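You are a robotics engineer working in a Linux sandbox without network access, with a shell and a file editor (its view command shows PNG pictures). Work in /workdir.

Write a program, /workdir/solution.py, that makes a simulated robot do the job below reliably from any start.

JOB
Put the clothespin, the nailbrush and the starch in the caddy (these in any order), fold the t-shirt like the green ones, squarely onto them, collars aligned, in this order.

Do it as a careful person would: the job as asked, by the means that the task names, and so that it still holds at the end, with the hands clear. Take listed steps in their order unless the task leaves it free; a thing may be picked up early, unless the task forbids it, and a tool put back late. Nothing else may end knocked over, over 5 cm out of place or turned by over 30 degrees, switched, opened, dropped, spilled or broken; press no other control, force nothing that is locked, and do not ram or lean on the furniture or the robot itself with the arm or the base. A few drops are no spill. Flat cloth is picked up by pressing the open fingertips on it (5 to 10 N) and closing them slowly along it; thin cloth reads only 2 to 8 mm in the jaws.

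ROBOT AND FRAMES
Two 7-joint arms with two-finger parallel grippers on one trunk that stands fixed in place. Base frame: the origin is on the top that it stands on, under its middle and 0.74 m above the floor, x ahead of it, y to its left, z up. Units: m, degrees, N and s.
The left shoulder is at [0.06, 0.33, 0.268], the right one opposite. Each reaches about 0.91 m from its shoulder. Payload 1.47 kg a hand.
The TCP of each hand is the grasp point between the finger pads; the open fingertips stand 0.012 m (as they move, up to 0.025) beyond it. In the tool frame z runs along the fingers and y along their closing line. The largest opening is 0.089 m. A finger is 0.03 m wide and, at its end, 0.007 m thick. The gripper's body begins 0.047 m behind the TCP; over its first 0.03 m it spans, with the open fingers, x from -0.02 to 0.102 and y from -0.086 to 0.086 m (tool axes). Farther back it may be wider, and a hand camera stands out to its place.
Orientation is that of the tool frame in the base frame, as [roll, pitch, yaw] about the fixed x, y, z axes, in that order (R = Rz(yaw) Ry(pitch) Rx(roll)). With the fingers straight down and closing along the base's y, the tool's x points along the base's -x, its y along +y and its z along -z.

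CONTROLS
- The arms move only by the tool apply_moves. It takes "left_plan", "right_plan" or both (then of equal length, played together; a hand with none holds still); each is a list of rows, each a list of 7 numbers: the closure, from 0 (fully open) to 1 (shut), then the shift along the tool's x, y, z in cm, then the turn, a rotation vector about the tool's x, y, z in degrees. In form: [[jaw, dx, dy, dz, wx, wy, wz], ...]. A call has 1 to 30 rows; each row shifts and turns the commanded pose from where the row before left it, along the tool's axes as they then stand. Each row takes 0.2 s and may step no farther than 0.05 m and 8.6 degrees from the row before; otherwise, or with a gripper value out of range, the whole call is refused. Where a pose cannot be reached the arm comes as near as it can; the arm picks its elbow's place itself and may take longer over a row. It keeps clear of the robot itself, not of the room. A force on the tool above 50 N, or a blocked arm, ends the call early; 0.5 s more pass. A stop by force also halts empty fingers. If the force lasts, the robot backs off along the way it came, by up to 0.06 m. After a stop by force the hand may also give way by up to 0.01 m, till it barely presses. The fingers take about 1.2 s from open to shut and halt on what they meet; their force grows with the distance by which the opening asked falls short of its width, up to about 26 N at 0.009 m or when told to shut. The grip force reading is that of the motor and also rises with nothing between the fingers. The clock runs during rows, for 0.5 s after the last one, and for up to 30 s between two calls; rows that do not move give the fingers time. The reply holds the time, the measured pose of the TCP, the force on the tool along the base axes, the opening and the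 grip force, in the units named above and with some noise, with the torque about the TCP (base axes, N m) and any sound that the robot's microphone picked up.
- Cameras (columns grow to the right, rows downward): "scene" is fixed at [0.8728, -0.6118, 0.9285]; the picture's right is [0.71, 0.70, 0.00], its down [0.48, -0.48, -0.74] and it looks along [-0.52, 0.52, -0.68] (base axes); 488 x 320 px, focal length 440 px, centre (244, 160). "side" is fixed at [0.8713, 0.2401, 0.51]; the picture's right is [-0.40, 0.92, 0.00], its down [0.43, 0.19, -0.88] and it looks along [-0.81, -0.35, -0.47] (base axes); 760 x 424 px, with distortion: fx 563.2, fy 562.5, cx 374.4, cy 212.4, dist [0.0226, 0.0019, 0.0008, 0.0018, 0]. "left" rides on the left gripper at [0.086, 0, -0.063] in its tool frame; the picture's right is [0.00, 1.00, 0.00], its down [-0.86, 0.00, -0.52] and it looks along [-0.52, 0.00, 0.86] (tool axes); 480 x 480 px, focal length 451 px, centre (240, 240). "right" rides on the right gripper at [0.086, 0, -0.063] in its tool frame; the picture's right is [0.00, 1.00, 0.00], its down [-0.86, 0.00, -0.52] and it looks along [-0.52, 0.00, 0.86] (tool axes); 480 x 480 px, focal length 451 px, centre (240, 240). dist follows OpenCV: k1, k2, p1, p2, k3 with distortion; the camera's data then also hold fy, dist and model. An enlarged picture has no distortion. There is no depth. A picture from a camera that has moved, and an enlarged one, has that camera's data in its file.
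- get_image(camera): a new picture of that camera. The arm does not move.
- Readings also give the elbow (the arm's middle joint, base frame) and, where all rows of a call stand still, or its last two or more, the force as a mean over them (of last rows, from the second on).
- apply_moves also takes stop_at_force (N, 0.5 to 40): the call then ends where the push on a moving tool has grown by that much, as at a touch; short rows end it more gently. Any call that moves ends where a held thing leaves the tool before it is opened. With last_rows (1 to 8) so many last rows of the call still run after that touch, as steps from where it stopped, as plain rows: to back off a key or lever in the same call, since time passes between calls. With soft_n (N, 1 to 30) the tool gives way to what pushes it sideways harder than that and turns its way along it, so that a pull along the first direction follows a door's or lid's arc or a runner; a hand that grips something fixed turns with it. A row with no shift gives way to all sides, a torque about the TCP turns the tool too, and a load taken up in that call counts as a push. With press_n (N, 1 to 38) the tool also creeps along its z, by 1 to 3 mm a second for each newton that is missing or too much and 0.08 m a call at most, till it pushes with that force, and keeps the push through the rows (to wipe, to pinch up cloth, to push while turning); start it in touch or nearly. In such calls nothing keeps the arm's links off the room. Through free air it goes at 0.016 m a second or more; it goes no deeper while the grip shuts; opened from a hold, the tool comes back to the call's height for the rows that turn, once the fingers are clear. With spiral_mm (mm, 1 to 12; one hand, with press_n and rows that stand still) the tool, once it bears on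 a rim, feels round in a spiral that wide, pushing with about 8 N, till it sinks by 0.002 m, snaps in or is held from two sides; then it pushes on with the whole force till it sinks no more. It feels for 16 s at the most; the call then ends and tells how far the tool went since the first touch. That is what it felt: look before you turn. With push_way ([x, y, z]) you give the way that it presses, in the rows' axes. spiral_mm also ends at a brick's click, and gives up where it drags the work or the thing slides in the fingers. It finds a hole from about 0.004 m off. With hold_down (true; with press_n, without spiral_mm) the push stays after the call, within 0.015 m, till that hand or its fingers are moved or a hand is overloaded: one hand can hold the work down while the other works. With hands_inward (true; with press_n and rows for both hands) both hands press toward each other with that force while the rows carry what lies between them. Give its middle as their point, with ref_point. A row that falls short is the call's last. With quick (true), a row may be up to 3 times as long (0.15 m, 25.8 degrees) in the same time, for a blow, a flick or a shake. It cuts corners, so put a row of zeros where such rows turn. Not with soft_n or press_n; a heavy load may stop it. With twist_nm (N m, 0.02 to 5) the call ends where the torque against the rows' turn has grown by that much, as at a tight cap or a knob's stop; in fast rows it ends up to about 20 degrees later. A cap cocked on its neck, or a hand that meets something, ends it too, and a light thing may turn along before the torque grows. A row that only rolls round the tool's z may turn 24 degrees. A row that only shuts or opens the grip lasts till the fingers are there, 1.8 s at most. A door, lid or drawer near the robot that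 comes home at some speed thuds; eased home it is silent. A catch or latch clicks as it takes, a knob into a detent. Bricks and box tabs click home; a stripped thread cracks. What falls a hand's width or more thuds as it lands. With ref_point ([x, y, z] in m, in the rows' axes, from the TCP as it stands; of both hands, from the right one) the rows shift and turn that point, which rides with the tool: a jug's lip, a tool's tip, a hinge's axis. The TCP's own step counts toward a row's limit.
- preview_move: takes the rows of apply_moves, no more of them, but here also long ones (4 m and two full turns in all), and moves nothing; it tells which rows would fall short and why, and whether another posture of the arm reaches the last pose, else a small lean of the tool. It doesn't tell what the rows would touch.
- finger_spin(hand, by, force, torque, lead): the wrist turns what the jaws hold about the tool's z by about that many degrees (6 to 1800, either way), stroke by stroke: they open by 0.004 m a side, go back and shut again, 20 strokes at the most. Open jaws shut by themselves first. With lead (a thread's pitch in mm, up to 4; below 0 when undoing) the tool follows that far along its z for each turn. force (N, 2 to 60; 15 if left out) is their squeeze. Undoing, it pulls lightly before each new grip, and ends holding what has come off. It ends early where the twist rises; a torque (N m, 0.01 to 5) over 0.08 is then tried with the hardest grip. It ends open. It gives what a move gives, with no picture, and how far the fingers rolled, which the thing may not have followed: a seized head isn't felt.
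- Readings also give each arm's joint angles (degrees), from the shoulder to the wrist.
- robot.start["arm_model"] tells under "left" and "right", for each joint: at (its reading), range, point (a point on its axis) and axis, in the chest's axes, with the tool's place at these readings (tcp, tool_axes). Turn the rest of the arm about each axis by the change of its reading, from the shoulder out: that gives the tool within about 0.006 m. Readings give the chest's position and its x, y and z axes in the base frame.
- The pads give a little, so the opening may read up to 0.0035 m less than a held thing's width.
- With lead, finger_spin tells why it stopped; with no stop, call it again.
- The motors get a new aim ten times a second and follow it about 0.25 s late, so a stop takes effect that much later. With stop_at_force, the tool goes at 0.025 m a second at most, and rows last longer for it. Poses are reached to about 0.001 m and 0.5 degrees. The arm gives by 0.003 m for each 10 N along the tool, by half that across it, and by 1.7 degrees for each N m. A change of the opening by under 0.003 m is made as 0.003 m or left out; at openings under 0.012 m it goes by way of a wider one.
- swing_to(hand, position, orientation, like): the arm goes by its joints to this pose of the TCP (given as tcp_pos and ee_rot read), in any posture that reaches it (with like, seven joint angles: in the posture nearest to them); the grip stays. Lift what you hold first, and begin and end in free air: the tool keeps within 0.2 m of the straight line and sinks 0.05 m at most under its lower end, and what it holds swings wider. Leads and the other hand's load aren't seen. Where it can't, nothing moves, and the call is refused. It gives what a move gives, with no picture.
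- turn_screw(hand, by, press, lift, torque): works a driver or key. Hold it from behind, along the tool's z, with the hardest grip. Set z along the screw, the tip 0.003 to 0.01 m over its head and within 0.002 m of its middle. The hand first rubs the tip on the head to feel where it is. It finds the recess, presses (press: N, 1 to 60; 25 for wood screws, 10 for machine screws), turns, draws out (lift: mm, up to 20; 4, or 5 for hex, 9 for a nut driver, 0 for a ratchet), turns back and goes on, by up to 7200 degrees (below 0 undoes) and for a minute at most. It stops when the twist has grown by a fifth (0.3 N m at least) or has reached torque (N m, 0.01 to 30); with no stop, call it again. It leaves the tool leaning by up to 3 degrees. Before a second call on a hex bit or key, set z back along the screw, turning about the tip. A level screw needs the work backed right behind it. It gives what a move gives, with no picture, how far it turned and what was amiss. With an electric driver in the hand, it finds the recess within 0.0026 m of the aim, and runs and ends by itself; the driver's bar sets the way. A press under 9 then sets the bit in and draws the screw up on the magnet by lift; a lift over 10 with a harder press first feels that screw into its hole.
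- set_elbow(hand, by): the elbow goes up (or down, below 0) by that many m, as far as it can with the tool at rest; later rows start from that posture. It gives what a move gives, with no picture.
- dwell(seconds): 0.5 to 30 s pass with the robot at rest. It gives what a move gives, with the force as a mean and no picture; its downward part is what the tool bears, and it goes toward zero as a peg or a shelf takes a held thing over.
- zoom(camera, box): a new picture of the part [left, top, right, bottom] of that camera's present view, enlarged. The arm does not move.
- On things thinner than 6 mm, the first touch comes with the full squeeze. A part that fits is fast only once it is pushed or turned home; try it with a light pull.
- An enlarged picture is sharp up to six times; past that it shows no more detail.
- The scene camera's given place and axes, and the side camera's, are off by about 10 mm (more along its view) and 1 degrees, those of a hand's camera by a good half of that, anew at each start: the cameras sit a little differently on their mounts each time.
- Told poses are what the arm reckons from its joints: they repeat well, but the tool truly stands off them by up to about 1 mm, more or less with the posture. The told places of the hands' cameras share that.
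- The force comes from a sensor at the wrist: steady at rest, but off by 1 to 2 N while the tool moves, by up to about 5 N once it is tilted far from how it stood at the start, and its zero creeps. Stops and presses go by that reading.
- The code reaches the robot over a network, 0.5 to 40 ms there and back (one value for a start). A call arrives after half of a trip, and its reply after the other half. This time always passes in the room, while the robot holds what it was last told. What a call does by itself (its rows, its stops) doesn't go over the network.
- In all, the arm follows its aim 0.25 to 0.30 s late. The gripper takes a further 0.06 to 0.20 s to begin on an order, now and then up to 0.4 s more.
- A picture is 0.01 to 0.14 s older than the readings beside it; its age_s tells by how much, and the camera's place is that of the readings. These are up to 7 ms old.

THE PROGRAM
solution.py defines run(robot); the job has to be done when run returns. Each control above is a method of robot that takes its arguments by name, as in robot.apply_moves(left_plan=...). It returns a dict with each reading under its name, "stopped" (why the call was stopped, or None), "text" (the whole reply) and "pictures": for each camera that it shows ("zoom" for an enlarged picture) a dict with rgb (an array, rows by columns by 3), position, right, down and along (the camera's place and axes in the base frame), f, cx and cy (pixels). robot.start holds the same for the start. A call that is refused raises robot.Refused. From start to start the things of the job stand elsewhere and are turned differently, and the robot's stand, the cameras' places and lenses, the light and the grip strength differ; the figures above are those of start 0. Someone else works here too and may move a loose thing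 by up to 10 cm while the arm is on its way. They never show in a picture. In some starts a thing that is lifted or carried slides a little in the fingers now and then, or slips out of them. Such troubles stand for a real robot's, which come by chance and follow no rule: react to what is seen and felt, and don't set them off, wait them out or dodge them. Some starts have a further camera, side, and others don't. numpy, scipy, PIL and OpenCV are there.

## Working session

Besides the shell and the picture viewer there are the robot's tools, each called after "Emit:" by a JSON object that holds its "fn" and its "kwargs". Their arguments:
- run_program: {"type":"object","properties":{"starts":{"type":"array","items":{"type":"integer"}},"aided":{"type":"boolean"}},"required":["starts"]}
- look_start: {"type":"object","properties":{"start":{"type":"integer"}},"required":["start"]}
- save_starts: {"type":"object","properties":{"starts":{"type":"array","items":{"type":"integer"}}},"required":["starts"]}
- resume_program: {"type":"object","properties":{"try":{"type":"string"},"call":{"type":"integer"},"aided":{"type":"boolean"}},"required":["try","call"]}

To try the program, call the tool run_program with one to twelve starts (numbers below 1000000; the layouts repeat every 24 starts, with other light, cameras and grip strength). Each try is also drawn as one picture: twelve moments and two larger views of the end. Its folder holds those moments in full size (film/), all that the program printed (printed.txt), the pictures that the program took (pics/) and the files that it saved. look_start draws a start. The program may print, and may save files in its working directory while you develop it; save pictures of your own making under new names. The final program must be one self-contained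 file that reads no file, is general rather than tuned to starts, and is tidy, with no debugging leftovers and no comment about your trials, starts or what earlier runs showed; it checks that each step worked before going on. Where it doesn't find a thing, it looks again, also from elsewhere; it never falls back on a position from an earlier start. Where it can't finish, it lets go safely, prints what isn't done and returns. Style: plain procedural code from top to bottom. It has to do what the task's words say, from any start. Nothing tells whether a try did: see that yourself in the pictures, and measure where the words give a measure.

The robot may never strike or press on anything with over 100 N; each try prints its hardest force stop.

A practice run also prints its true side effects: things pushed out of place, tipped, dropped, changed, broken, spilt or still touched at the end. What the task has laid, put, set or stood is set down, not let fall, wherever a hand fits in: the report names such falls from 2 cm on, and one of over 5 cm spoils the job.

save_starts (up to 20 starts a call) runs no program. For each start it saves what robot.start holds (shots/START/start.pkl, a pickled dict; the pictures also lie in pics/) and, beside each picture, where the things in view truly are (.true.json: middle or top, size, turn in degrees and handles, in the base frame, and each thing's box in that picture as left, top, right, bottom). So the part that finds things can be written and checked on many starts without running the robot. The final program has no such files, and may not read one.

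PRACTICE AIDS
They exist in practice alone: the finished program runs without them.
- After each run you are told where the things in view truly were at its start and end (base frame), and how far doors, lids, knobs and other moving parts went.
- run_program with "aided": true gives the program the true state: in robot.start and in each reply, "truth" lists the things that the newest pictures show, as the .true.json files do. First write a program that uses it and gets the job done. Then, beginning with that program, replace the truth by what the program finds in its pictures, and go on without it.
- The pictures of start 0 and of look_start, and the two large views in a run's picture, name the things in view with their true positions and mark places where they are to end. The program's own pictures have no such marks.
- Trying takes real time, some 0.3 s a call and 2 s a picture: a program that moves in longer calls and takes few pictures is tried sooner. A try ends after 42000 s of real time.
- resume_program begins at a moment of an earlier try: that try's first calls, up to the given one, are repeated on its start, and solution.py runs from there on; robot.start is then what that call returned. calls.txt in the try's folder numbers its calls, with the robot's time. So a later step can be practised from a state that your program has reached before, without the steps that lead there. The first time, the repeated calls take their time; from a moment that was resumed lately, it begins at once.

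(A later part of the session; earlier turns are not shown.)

View /workdir/view/a.png

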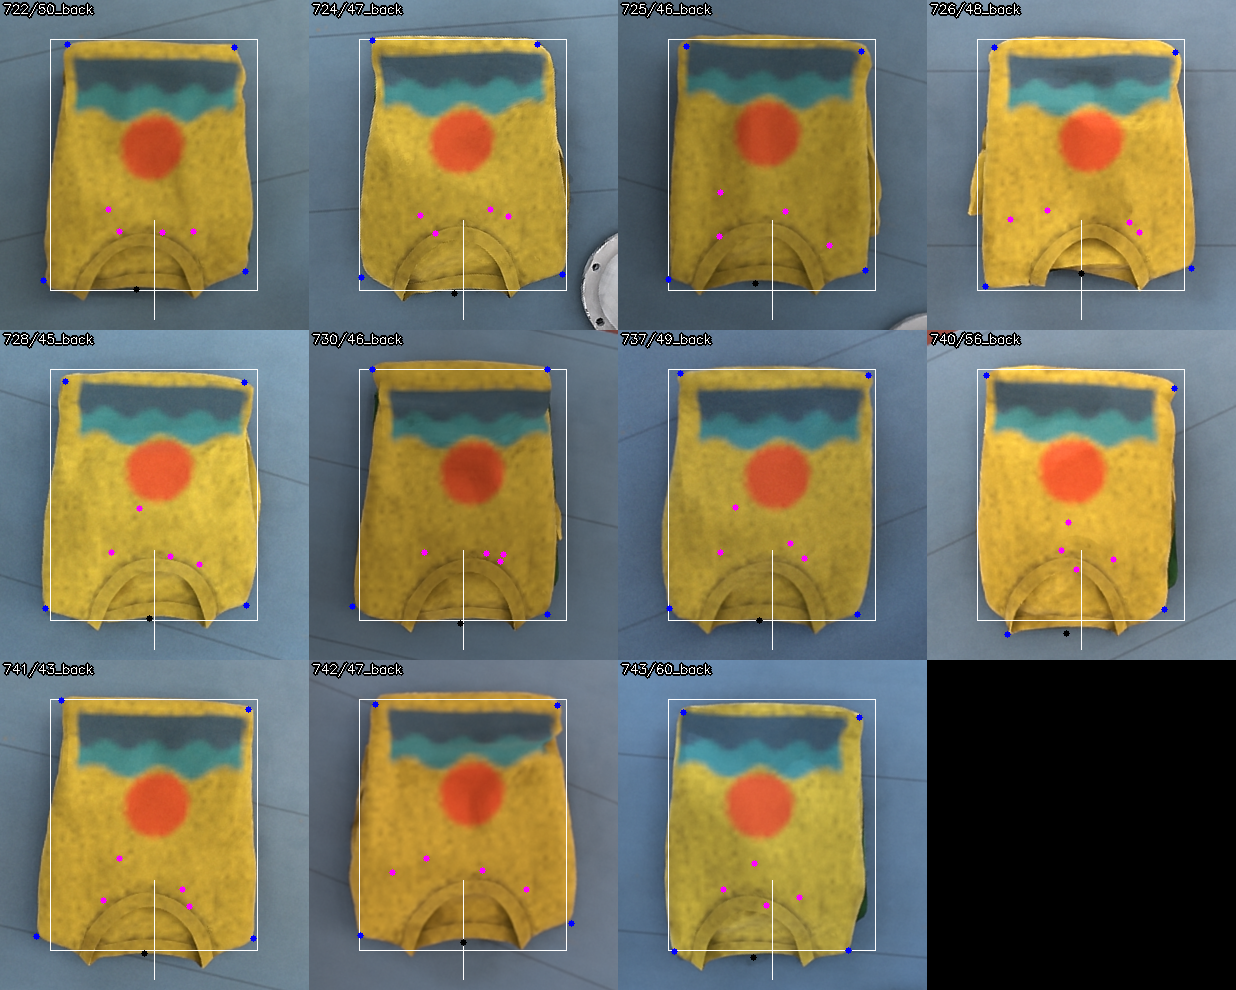

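```bash
cd /workdir; wc -l src/*.py solution.py; ls runs | tail -15
```

```text
    77 src/a_head.py
   182 src/b_move.py
   175 src/c_see.py
   192 src/d_items.py
    34 src/dev.py
   235 src/e_shapes.py
   353 src/f_cloth.py
   153 src/g_pile.py
   113 src/h_run.py
     1 src/q0.py
     1 src/q1.py
   190 src/x007.py
    89 src/x008.py
    37 src/x010.py
     5 src/x013.py
     5 src/x014.py
     4 src/x016.py
     4 src/x018.py
  1518 solution.py
  3368 total
016_start716
016_start719
017_start19
018_start722
018_start724
018_start725
018_start726
018_start728
018_start729
018_start730
018_start737
018_start740
018_start741
018_start742
018_start743
```

```bash
cd /workdir; cat src/a_head.py src/b_move.py src/c_see.py
```

```text
import contextlib
import heapq
import itertools

import cv2
import numpy as np
from scipy.ndimage import gaussian_filter1d, uniform_filter1d
from scipy.optimize import least_squares
from scipy.spatial.transform import Rotation

LEFT, RIGHT = HANDS = ("left", "right")
SHOULDER = {LEFT: np.array([0.06, 0.33]), RIGHT: np.array([0.06, -0.33])}
SHOULDER_Z = 0.268
MAST = np.array([-0.02, 0.0])
CAMERA_IN_TOOL = np.array([0.086, 0.0, -0.063])
FINGERS_DOWN = Rotation.from_euler("xyz", [180, 0, 180], degrees=True)
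MAX_OPENING = 0.089
TIP = 0.025  # the fingertips stand this far beyond the TCP at small openings

# Length, width and height of the rigid things.
SIZE = {
    "starch": (0.066, 0.036, 0.026),
    "nailbrush": (0.078, 0.030, 0.024),
    "clothespin": (0.085, 0.022, 0.016),
    "caddy": (0.150, 0.135, 0.042),
    "pile": (0.218, 0.184, 0.038),
}
PILE_TOP = 0.042

# The robot, its last readings, the openings asked and the camera mount errors.
state = {}


# ---------------------------------------------------------------- geometry

def unit(v):
    return np.asarray(v, float) / max(np.linalg.norm(v), 1e-9)


def direction(degrees):
    return np.array([np.cos(np.radians(degrees)), np.sin(np.radians(degrees))])


def angle_of(v):
    return np.degrees(np.arctan2(v[1], v[0]))


def left_of(v):
    return np.array([-v[1], v[0]])


def distance(a, b):
    return float(np.linalg.norm(np.asarray(a)[:2] - np.asarray(b)[:2]))


def box_along(points, axis):
    """Middle, length and width of the box round the points that lies along axis."""
    axes = np.array([axis, left_of(axis)])
    low, high = (points @ axes.T).min(0), (points @ axes.T).max(0)
    return (low + high) / 2 @ axes, *(high - low)


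def tightest_axis(points):
    """The long direction of the smallest rectangle round the points."""
    _, (a, b), turn = cv2.minAreaRect(np.float32(points * 1000))
    return direction(turn if a > b else turn + 90)


def area_of(polygon):
    return cv2.contourArea(np.float32(polygon))


def depth_in(polygon, point):
    """Distance of the point from the polygon's edge, below zero outside."""
    return cv2.pointPolygonTest(np.float32(polygon * 1000), tuple(map(float, point[:2] * 1000)), True) / 1000


# ---------------------------------------------------------------- arm poses
# A pose is [x, y, z, yaw, lean x, lean y, opening]. The yaw is not wrapped, since the wrist cannot
# turn through its stop; the jaws close across it and the camera sits on its back side. The lean is
# the way, in degrees, in which the fingers point off the vertical.

class NotDone(Exception):
    """A step could not be done."""


def attitude(pose):
    lean = Rotation.from_rotvec([pose[5], -pose[4], 0], degrees=True)
    return lean * Rotation.from_euler("z", pose[3], degrees=True) * FINGERS_DOWN


def fingers_of(pose):
    """The direction in which the fingers point."""
    lean = np.radians(np.hypot(*pose[4:6]))
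    return np.append(np.sin(lean) * unit(pose[4:6]), -np.cos(lean))


def bearing(hand, point):
    """Direction from the shoulder to the point; the wrist's stop lies at this yaw."""
    angle = angle_of(np.asarray(point)[:2] - SHOULDER[hand])
    return (angle + 160) % 360 - 160


def pose_now(hand):
    readings = state["readings"]
    place = np.array(readings[hand + "_tcp_pos"], float)
    turn = Rotation.from_euler("xyz", readings[hand + "_ee_rot"], degrees=True)
    fingers = turn.apply([0, 0, 1])
    lean = unit(fingers[:2]) * np.degrees(np.arccos(np.clip(-fingers[2], -1, 1)))
    yaw = (attitude([0, 0, 0, 0, *lean]) * FINGERS_DOWN.inv()).inv() * turn * FINGERS_DOWN.inv()
    yaw = yaw.as_rotvec(degrees=True)[2]
    wrist = readings[hand + "_joint angles"][6] * (1 if hand == LEFT else -1)
    yaw += 360 * np.round((bearing(hand, place) + 180 + wrist - yaw) / 360)
    return np.array([*place, yaw, *lean, state["opening"][hand]])


def arm_at(hand, pose):
    """The flange's place from the shoulder, the span from shoulder to wrist, and how far out the elbow stands."""
    fingers = fingers_of(pose)
    flange = pose[:3] - 0.247 * fingers - np.append(SHOULDER[hand], SHOULDER_Z)
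    wrist = flange - 0.076 * unit(flange - (flange @ fingers) * fingers)
    span = np.linalg.norm(wrist)
    rise = np.arcsin(wrist[2] / span) + np.arccos(np.clip((span ** 2 - 0.0346) / (0.595 * span), -1, 1))
    return flange, span, 0.298 * np.cos(rise)


def in_reach(hand, pose):
    """True where the arm is neither stretched out nor has its elbow far behind the shoulder."""
    flange, span, elbow = arm_at(hand, pose)
    return 0.125 < span < 0.615 and np.hypot(*flange[:2]) > 0.188 and elbow > (-0.15 if hand == LEFT else -0.11)


def hover(hand, pose, rise):
    """The pose with the fingertips raised, leaning so that the elbow keeps off a wall behind the robot."""
    for lean in range(0, 40, 3):
        raised = np.array([*pose[:4], pose[4] - lean, *pose[5:]])
        raised[:3] += TIP * (fingers_of(pose) - fingers_of(raised)) + (0, 0, rise)
        flange, _, elbow = arm_at(hand, raised)
        if elbow > -0.115 or not 12 < pose[3] - bearing(hand, SHOULDER[hand] + flange[:2]) < 348:
            break
    return raised


def pose_at(hand, point, z, yaw, opening, lean=(0, 0), leeway=84):
    """The pose with the fingertips at the point and height, leaning no more than the arm needs."""
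    outward = unit(np.asarray(point) - SHOULDER[hand])
    for extra in sorted(range(-min(leeway, 60), leeway + 1, 3), key=abs):
        pose = np.array([*point, z, yaw, *(np.asarray(lean) + extra * outward), opening])
        pose[:3] -= TIP * fingers_of(pose)
        if in_reach(hand, pose):
            return pose
    raise NotDone(f"the {hand} hand does not reach {np.round(point, 2)}")


def pinch_pose(hand, point, z, yaw, opening, tilt=0):
    """A pose in which both fingertips come down at once: it leans only about the closing line."""
    point = MAST + max(distance(point, MAST), 0.104) * unit(point - MAST)
    changes = itertools.product(range(-36, 37, 3), range(-60, 61, 10))
    for extra, turn in sorted(changes, key=lambda change: abs(change[0]) + 0.4 * abs(change[1])):
        rise = 0.015 * abs(np.sin(np.radians(tilt + extra)))
        pose = np.array([*point, z + rise, yaw + turn, *((tilt + extra) * direction(yaw + turn)), opening])
        pose[:3] -= TIP * fingers_of(pose)
        if in_reach(hand, pose) and 15 < pose[3] - bearing(hand, point) < 345:
            return pose
    raise NotDone(f"the {hand} hand does not reach {np.round(point, 2)}")


def wound(hand, point, yaw):
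    """The same yaw, within the wrist's range."""
    return bearing(hand, point) + (yaw - bearing(hand, point)) % 360


def half_turns(hand, stations):
    """The half turns to add to the yaws of (point, yaw) stations to keep the wrist off its stop."""
    wrist = [yaw - bearing(hand, point) for point, yaw in stations]
    return 180 * round(1 - (max(wrist) + min(wrist)) / 360)


def eye_pose(hand, point, z, yaw):
    """The pose in which the hand's camera stands over the point and looks straight down."""
    pose = np.array([*point, z, wound(hand, point, yaw), *(-31 * direction(yaw)), MAX_OPENING])
    pose[:3] -= attitude(pose).apply(CAMERA_IN_TOOL)
    return pose


def changed(pose, rise=0.0, opening=None, shift=(0, 0)):
    return np.array([*(pose[:2] + shift), pose[2] + rise, *pose[3:6], pose[6] if opening is None else opening])


# ---------------------------------------------------------------- moving

def row_between(a, b):
    back = attitude(a).inv()
    closure = np.clip(1 - b[6] / MAX_OPENING, 0, 1)
    return [float(v) for v in (closure, *back.apply(b[:3] - a[:3]) * 100, *(back * attitude(b)).as_rotvec(degrees=True))]


def move(*legs, step=0.045, **options):
    """Go through legs, each a dict of a pose for one hand or both. True if nothing ended the move early."""
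    hands = [hand for hand in HANDS if any(hand in leg for leg in legs)]
    paths = {hand: [pose_now(hand)] for hand in hands}
    if step > 0.05:
        options["quick"] = True
    for leg in legs:
        ends = {hand: leg.get(hand, paths[hand][-1]) for hand in hands}
        gaps = {hand: ends[hand] - paths[hand][-1] for hand in hands}
        rows = max(max(np.linalg.norm(gap[:3]) / step,
                       (abs(gap[3]) + np.linalg.norm(gap[4:6])) / (20 if step > 0.05 else 8.2)) for gap in gaps.values())
        rows = max(1, int(np.ceil(rows)))
        for hand in hands:
            paths[hand] += [ends[hand] - np.append(gaps[hand][:6], 0) * k / rows for k in range(rows)[::-1]]
    for first in range(0, len(paths[hands[0]]) - 1, 30):
        parts = {hand: path[first:first + 31] for hand, path in paths.items()}
        plans = {hand + "_plan": list(map(row_between, part, part[1:])) for hand, part in parts.items()}
        reply = state["readings"] = state["robot"].apply_moves(**plans, **options)
        state["opening"].update({hand: part[-1][6] for hand, part in parts.items()})
        report(reply, hands, len(parts[hands[0]]) - 1)  # DEV
        if reply["stopped"] or "short by" in reply["text"]:
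            return False
    return True


def carry(*legs, **options):
    if not move(*legs, **options):
        raise NotDone(f"a move ended early ({state['readings']['stopped'] or 'out of reach'})")


def travel(hand, pose):
    """Take the hand to the pose through free air, with the elbow upright. True if it got there."""
    if tips_now(hand)[2] < 0.13:
        move({hand: hover(hand, pose_now(hand), 0.14 - tips_now(hand)[2])}, step=0.1)
    high, side = hover(hand, pose, max(0, 0.165 - pose[2])), 1 if hand == LEFT else -1
    heading = bearing(hand, high[:3] - 0.247 * fingers_of(high))
    upright = [-side * heading, -10, 0, 110, 0, 80, side * (high[3] - heading - 180)]
    try:
        state["readings"] = state["robot"].swing_to(hand=hand, position=high[:3].tolist(), like=list(map(float, upright)),
                                                    orientation=attitude(high).as_euler("xyz", degrees=True).tolist())
        log("  swung", hand, np.round(upright), state["readings"][hand + "_joint angles"], state["readings"]["time_s"], state["readings"]["stopped"] or "", (pose_now(hand) - high)[:6].round(3))  # DEV
    except state["robot"].Refused:
        log("refused", hand, high.round(2))  # DEV
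        move({hand: high}, step=0.12)
    gap = np.abs(pose - pose_now(hand))
    return max(gap[:3].max(), gap[3:6].max() / 1000, gap[6]) < 0.003 or move({hand: pose})


def opening_of(hand):
    return state["readings"][hand + "_opening"]


def tips_now(hand):
    pose = pose_now(hand)
    return pose[:3] + TIP * fingers_of(pose)


def park(hand):
    side = 1 if hand == LEFT else -1
    travel(hand, pose_at(hand, (0.4, 0.45 * side), 0.22, 180 - 60 * side, MAX_OPENING))


# ---------------------------------------------------------------- pictures

def table_colour(hand, colours):
    """The table's colour as this camera renders it: the commonest nearly grey one in all its pictures."""
    some = colours[::12, ::12].reshape(-1, 3)
    some = some[(np.abs(some[:, :2] - (-0.1, 0.1)).max(1) < 0.3) & (some[:, 2] > 4.2)]
    seen = state["greys"][hand] = np.vstack([state["greys"][hand], some])
    counts, reds, blues = np.histogram2d(*seen[:, :2].T, bins=24, range=((-0.4, 0.2), (-0.2, 0.4)))
    red, blue = np.unravel_index(cv2.GaussianBlur(counts, (0, 0), 1).argmax(), counts.shape)
    return np.median(seen[np.hypot(*(seen[:, :2] - (reds[red] + 0.012, blues[blue] + 0.012)).T) < 0.06], axis=0)


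def colour_masks(hand, rgb):
    """Masks of the known colours, judged against the table's."""
    logs = np.log(cv2.GaussianBlur(np.float32(rgb), (0, 0), 0.8) + 2)
    colours = np.dstack([logs[..., 0] - logs[..., 1], logs[..., 2] - logs[..., 1], logs[..., 1]])
    red, blue, light = np.moveaxis(colours - table_colour(hand, colours), 2, 0)
    masks = {
        "table": (np.hypot(red, blue) < 0.11) & (light > -0.5),
        "yellow": (blue < -0.66) & (red > 0.05) & (red < 0.6 - 0.6 * (blue + 1)) & (red < -0.6 * blue),
        "sun": (blue < -0.58) & (red > 0.7) & (red < -1.9 * blue),
        "teal": (red < -0.2) & (blue > -0.3) & (blue < -0.05),
        "pile": (red < -0.12) & (blue < -0.38),
        "caddy": (red > 0.72) & (blue > -0.5 * red) & (blue < -0.1),
        "starch": (blue + 0.6 * red > 0.075) & (red < 0.2) & (blue > 0.02),
        "starch in the shade": (blue + 0.6 * red > 0.075) & (red < 0.2) & (blue > 0.14),
        "clothespin": (red > 0.25) & (blue > -0.03 - 0.06 * red) & (light > -1.1),
        "nailbrush": (red > 0.2) & (blue < -0.22) & (blue < -0.6 * red) & (blue > -2 * red),
    }
    masks = {name: np.uint8(mask & (light > -1.9)) for name, mask in masks.items()}
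    shirt = cv2.erode(masks["yellow"] | masks["sun"], np.ones((9, 9)))
    masks["nailbrush"] &= 1 - cv2.dilate(shirt, np.ones((19, 19)))  # the shirt's blurred edge has its colour
    return masks


def look(hand):
    """A picture from the hand's camera, taken once its fingers have opened out of the way."""
    if opening_of(hand) < state["opening"][hand] - 0.006:
        state["readings"] = state["robot"].dwell(seconds=1.2)
    view = dict(state["robot"].get_image(camera=hand)["pictures"][hand], hand=hand)
    view["masks"] = colour_masks(hand, view["rgb"])
    return view


def look_down(hand, point, z):
    """A picture from straight above the point."""
    for yaw in sorted(bearing(hand, point) + np.arange(40, 321, 20), key=lambda yaw: abs(yaw - pose_now(hand)[3])):
        if in_reach(hand, eye_pose(hand, point, z, yaw)):
            travel(hand, eye_pose(hand, point, z, yaw))
            break
    return look(hand)


def camera(view, mount=None):
    """Place and axes of the view's camera, corrected for how it sits on its mount."""
    mount = state["mount"][view["hand"]] if mount is None else mount
    axes = np.array([view["right"], view["down"], view["along"]], float).T
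    return np.array(view["position"]) + axes @ mount[:3], axes @ Rotation.from_rotvec(mount[3:]).as_matrix()


def pixel_rays(view, pixels):
    centre = np.array([view["cx"], view["cy"]]) - 0.5
    return np.column_stack([(pixels - centre) / view["f"], np.ones(len(pixels))])


def on_plane(view, pixels, z):
    place, axes = camera(view)
    rays = pixel_rays(view, pixels) @ axes.T
    return place[:2] + rays[:, :2] * (place[2] - z) / np.maximum(-rays[:, 2:], 0.05)


def share_of_table_round(view, contour):
    inner, outer = (cv2.drawContours(np.zeros_like(view["masks"]["table"]), [contour], 0, 1, t) for t in (9, 21))
    cv2.drawContours(inner, [contour], 0, 1, -1)
    return view["masks"]["table"][outer > inner].sum() / max(1, (outer > inner).sum())


def outlines(view, mask, z, bridge=0.0, on_table=0.0):
    """Outlines of a mask's patches on the plane at height z, the largest first."""
    mask = cv2.medianBlur(mask, 3)
    size = 2 * int(bridge / 2 * view["f"] / (view["position"][2] - z)) + 1
    disc = cv2.getStructuringElement(cv2.MORPH_ELLIPSE, (size, size))
    contours, _ = cv2.findContours(cv2.morphologyEx(mask, cv2.MORPH_CLOSE, disc),
                                   cv2.RETR_EXTERNAL, cv2.CHAIN_APPROX_NONE)
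    contours = [c for c in contours if len(c) > 30 and share_of_table_round(view, c) >= on_table]
    return sorted((on_plane(view, c[:, 0], z) for c in contours), key=area_of, reverse=True)


def find_thing(view, name, slack=0.02):
    """Middle and long axis of the patch that has this thing's colour and size, or None."""
    length, width, height = SIZE[name]
    z = height if name in ("caddy", "pile") else height / 2
    best = None
    bridges = {"clothespin": [0.004], "nailbrush": [0.016, 0.006]}.get(name, [0.016])
    masks = [mask for colour, mask in view["masks"].items() if colour.startswith(name)]
    for outline in (found for mask in masks for gap in bridges for found in outlines(view, mask, z, gap, on_table=0.3)):
        axis = tightest_axis(outline)
        if name == "clothespin":
            hull = cv2.convexHull(np.float32(outline * 1000))
            m = cv2.moments(hull)
            axis = direction(np.degrees(np.arctan2(2 * m["mu11"], m["mu20"] - m["mu02"])) / 2)
        middle, a, b = box_along(outline, axis)
        misfit = max(abs(a - length), abs(b - width))
        if misfit < slack and area_of(outline) > 0.4 * length * width and distance(middle, MAST) > 0.1:
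            best, slack = dict(middle=middle, axis=axis, outline=outline, misfit=misfit), misfit
    return best


def shirt_mask(view):
    return view["masks"]["yellow"] | view["masks"]["sun"] | view["masks"]["teal"]


def shirt_outline(view, z=0.004, bridge=0.006):
    found = outlines(view, shirt_mask(view), z, bridge)
    return found[0] if found and area_of(found[0]) > 0.004 else None


# ---------------------------------------------------------------- camera mounts

def plan_picture(view, corner, cell=0.0015, size=(800, 520)):
    """The view's fine detail as seen from above on a common grid, and the map from that grid to its pixels."""
    place, axes = camera(view)
    lens = np.array([[view["f"], 0, view["cx"] - 0.5], [0, view["f"], view["cy"] - 0.5], [0, 0, 1]])
    grid = lens @ axes.T @ np.array([[0, cell, 0], [cell, 0, 0], np.append(corner, 0.02) - place]).T
    free = np.ones(view["rgb"].shape[:2], np.uint8)
    free[310:, :100] = free[310:, 380:] = 0
    free, grey = (cv2.warpPerspective(image, grid, size, flags=cv2.WARP_INVERSE_MAP | cv2.INTER_LINEAR)
                  for image in (free, np.log(np.float32(view["rgb"]).sum(2) + 30)))
    detail = cv2.GaussianBlur(grey, (0, 0), 0.8) - cv2.GaussianBlur(grey, (0, 0), 5)
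    return detail, cv2.erode(free, np.ones((31, 31)), borderValue=0), grid


def matched_pixels(plan_a, plan_b, patch=10, search=18):
    """Pixels of the same spots in two views."""
    (a, free_a, grid_a), (b, free_b, grid_b) = plan_a, plan_b
    mask = np.pad((free_a & free_b)[30:-30, 30:-30], 30)
    corners = cv2.goodFeaturesToTrack(a, 60, 0.02, 7, mask=mask, blockSize=7)
    pairs, wide = [], patch + search
    for col, row in [] if corners is None else corners[:, 0].astype(int):
        fit = cv2.matchTemplate(b[row - wide:row + wide + 1, col - wide:col + wide + 1],
                                a[row - patch:row + patch + 1, col - patch:col + patch + 1], cv2.TM_CCOEFF_NORMED)
        y, x = np.unravel_index(fit.argmax(), fit.shape)
        if fit[y, x] > 0.8 and 0 < min(x, y) and max(x, y) < 2 * search:
            fine = [(c - a_) / (4 * b_ - 2 * a_ - 2 * c + 1e-9) for a_, b_, c in (fit[y, x - 1:x + 2], fit[y - 1:y + 2, x])]
            pairs.append([grid_a @ [col, row, 1], grid_b @ [col + x - search + fine[0], row + y - search + fine[1], 1]])
    pairs = np.array(pairs).reshape(-1, 2, 3)
    return pairs[:, 0, :2] / pairs[:, 0, 2:], pairs[:, 1, :2] / pairs[:, 1, 2:]


def calibrate(views):
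    """Find the mount errors of both hand cameras with which the rays to matched spots meet."""
    plans = [plan_picture(view, (-0.12, -0.6)) for view in views]
    matches = []
    for i, j in itertools.combinations(range(len(views)), 2):
        a, b = matched_pixels(plans[i], plans[j])
        matches.append((i, j, pixel_rays(views[i], a), pixel_rays(views[j], b)))
    usual = np.array([0.004, 0.004, 0.007, 0.009, 0.009, 0.009])

    def misses(errors):
        mounts = dict(zip(HANDS, errors.reshape(2, 6) * usual))
        cameras = [camera(view, mounts[view["hand"]]) for view in views]
        gaps = []
        for i, j, a, b in matches:
            across = np.cross(a @ cameras[i][1].T, b @ cameras[j][1].T)
            gaps.append(across @ (cameras[i][0] - cameras[j][0]) / np.linalg.norm(across, axis=1) / 0.001)
        gaps = np.concatenate(gaps)
        return np.append(gaps / (1 + gaps ** 2) ** softness, errors)

    errors = np.zeros(12)
    for softness in (0.25, 0.4):
        errors = least_squares(misses, errors).x
    state["mount"] = dict(zip(HANDS, errors.reshape(2, 6) * usual))
    log("mount", {h: (m * [1000, 1000, 1000, 57, 57, 57]).round(1).tolist() for h, m in state["mount"].items()}, sum(len(m[2]) for m in matches))  # DEV
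```

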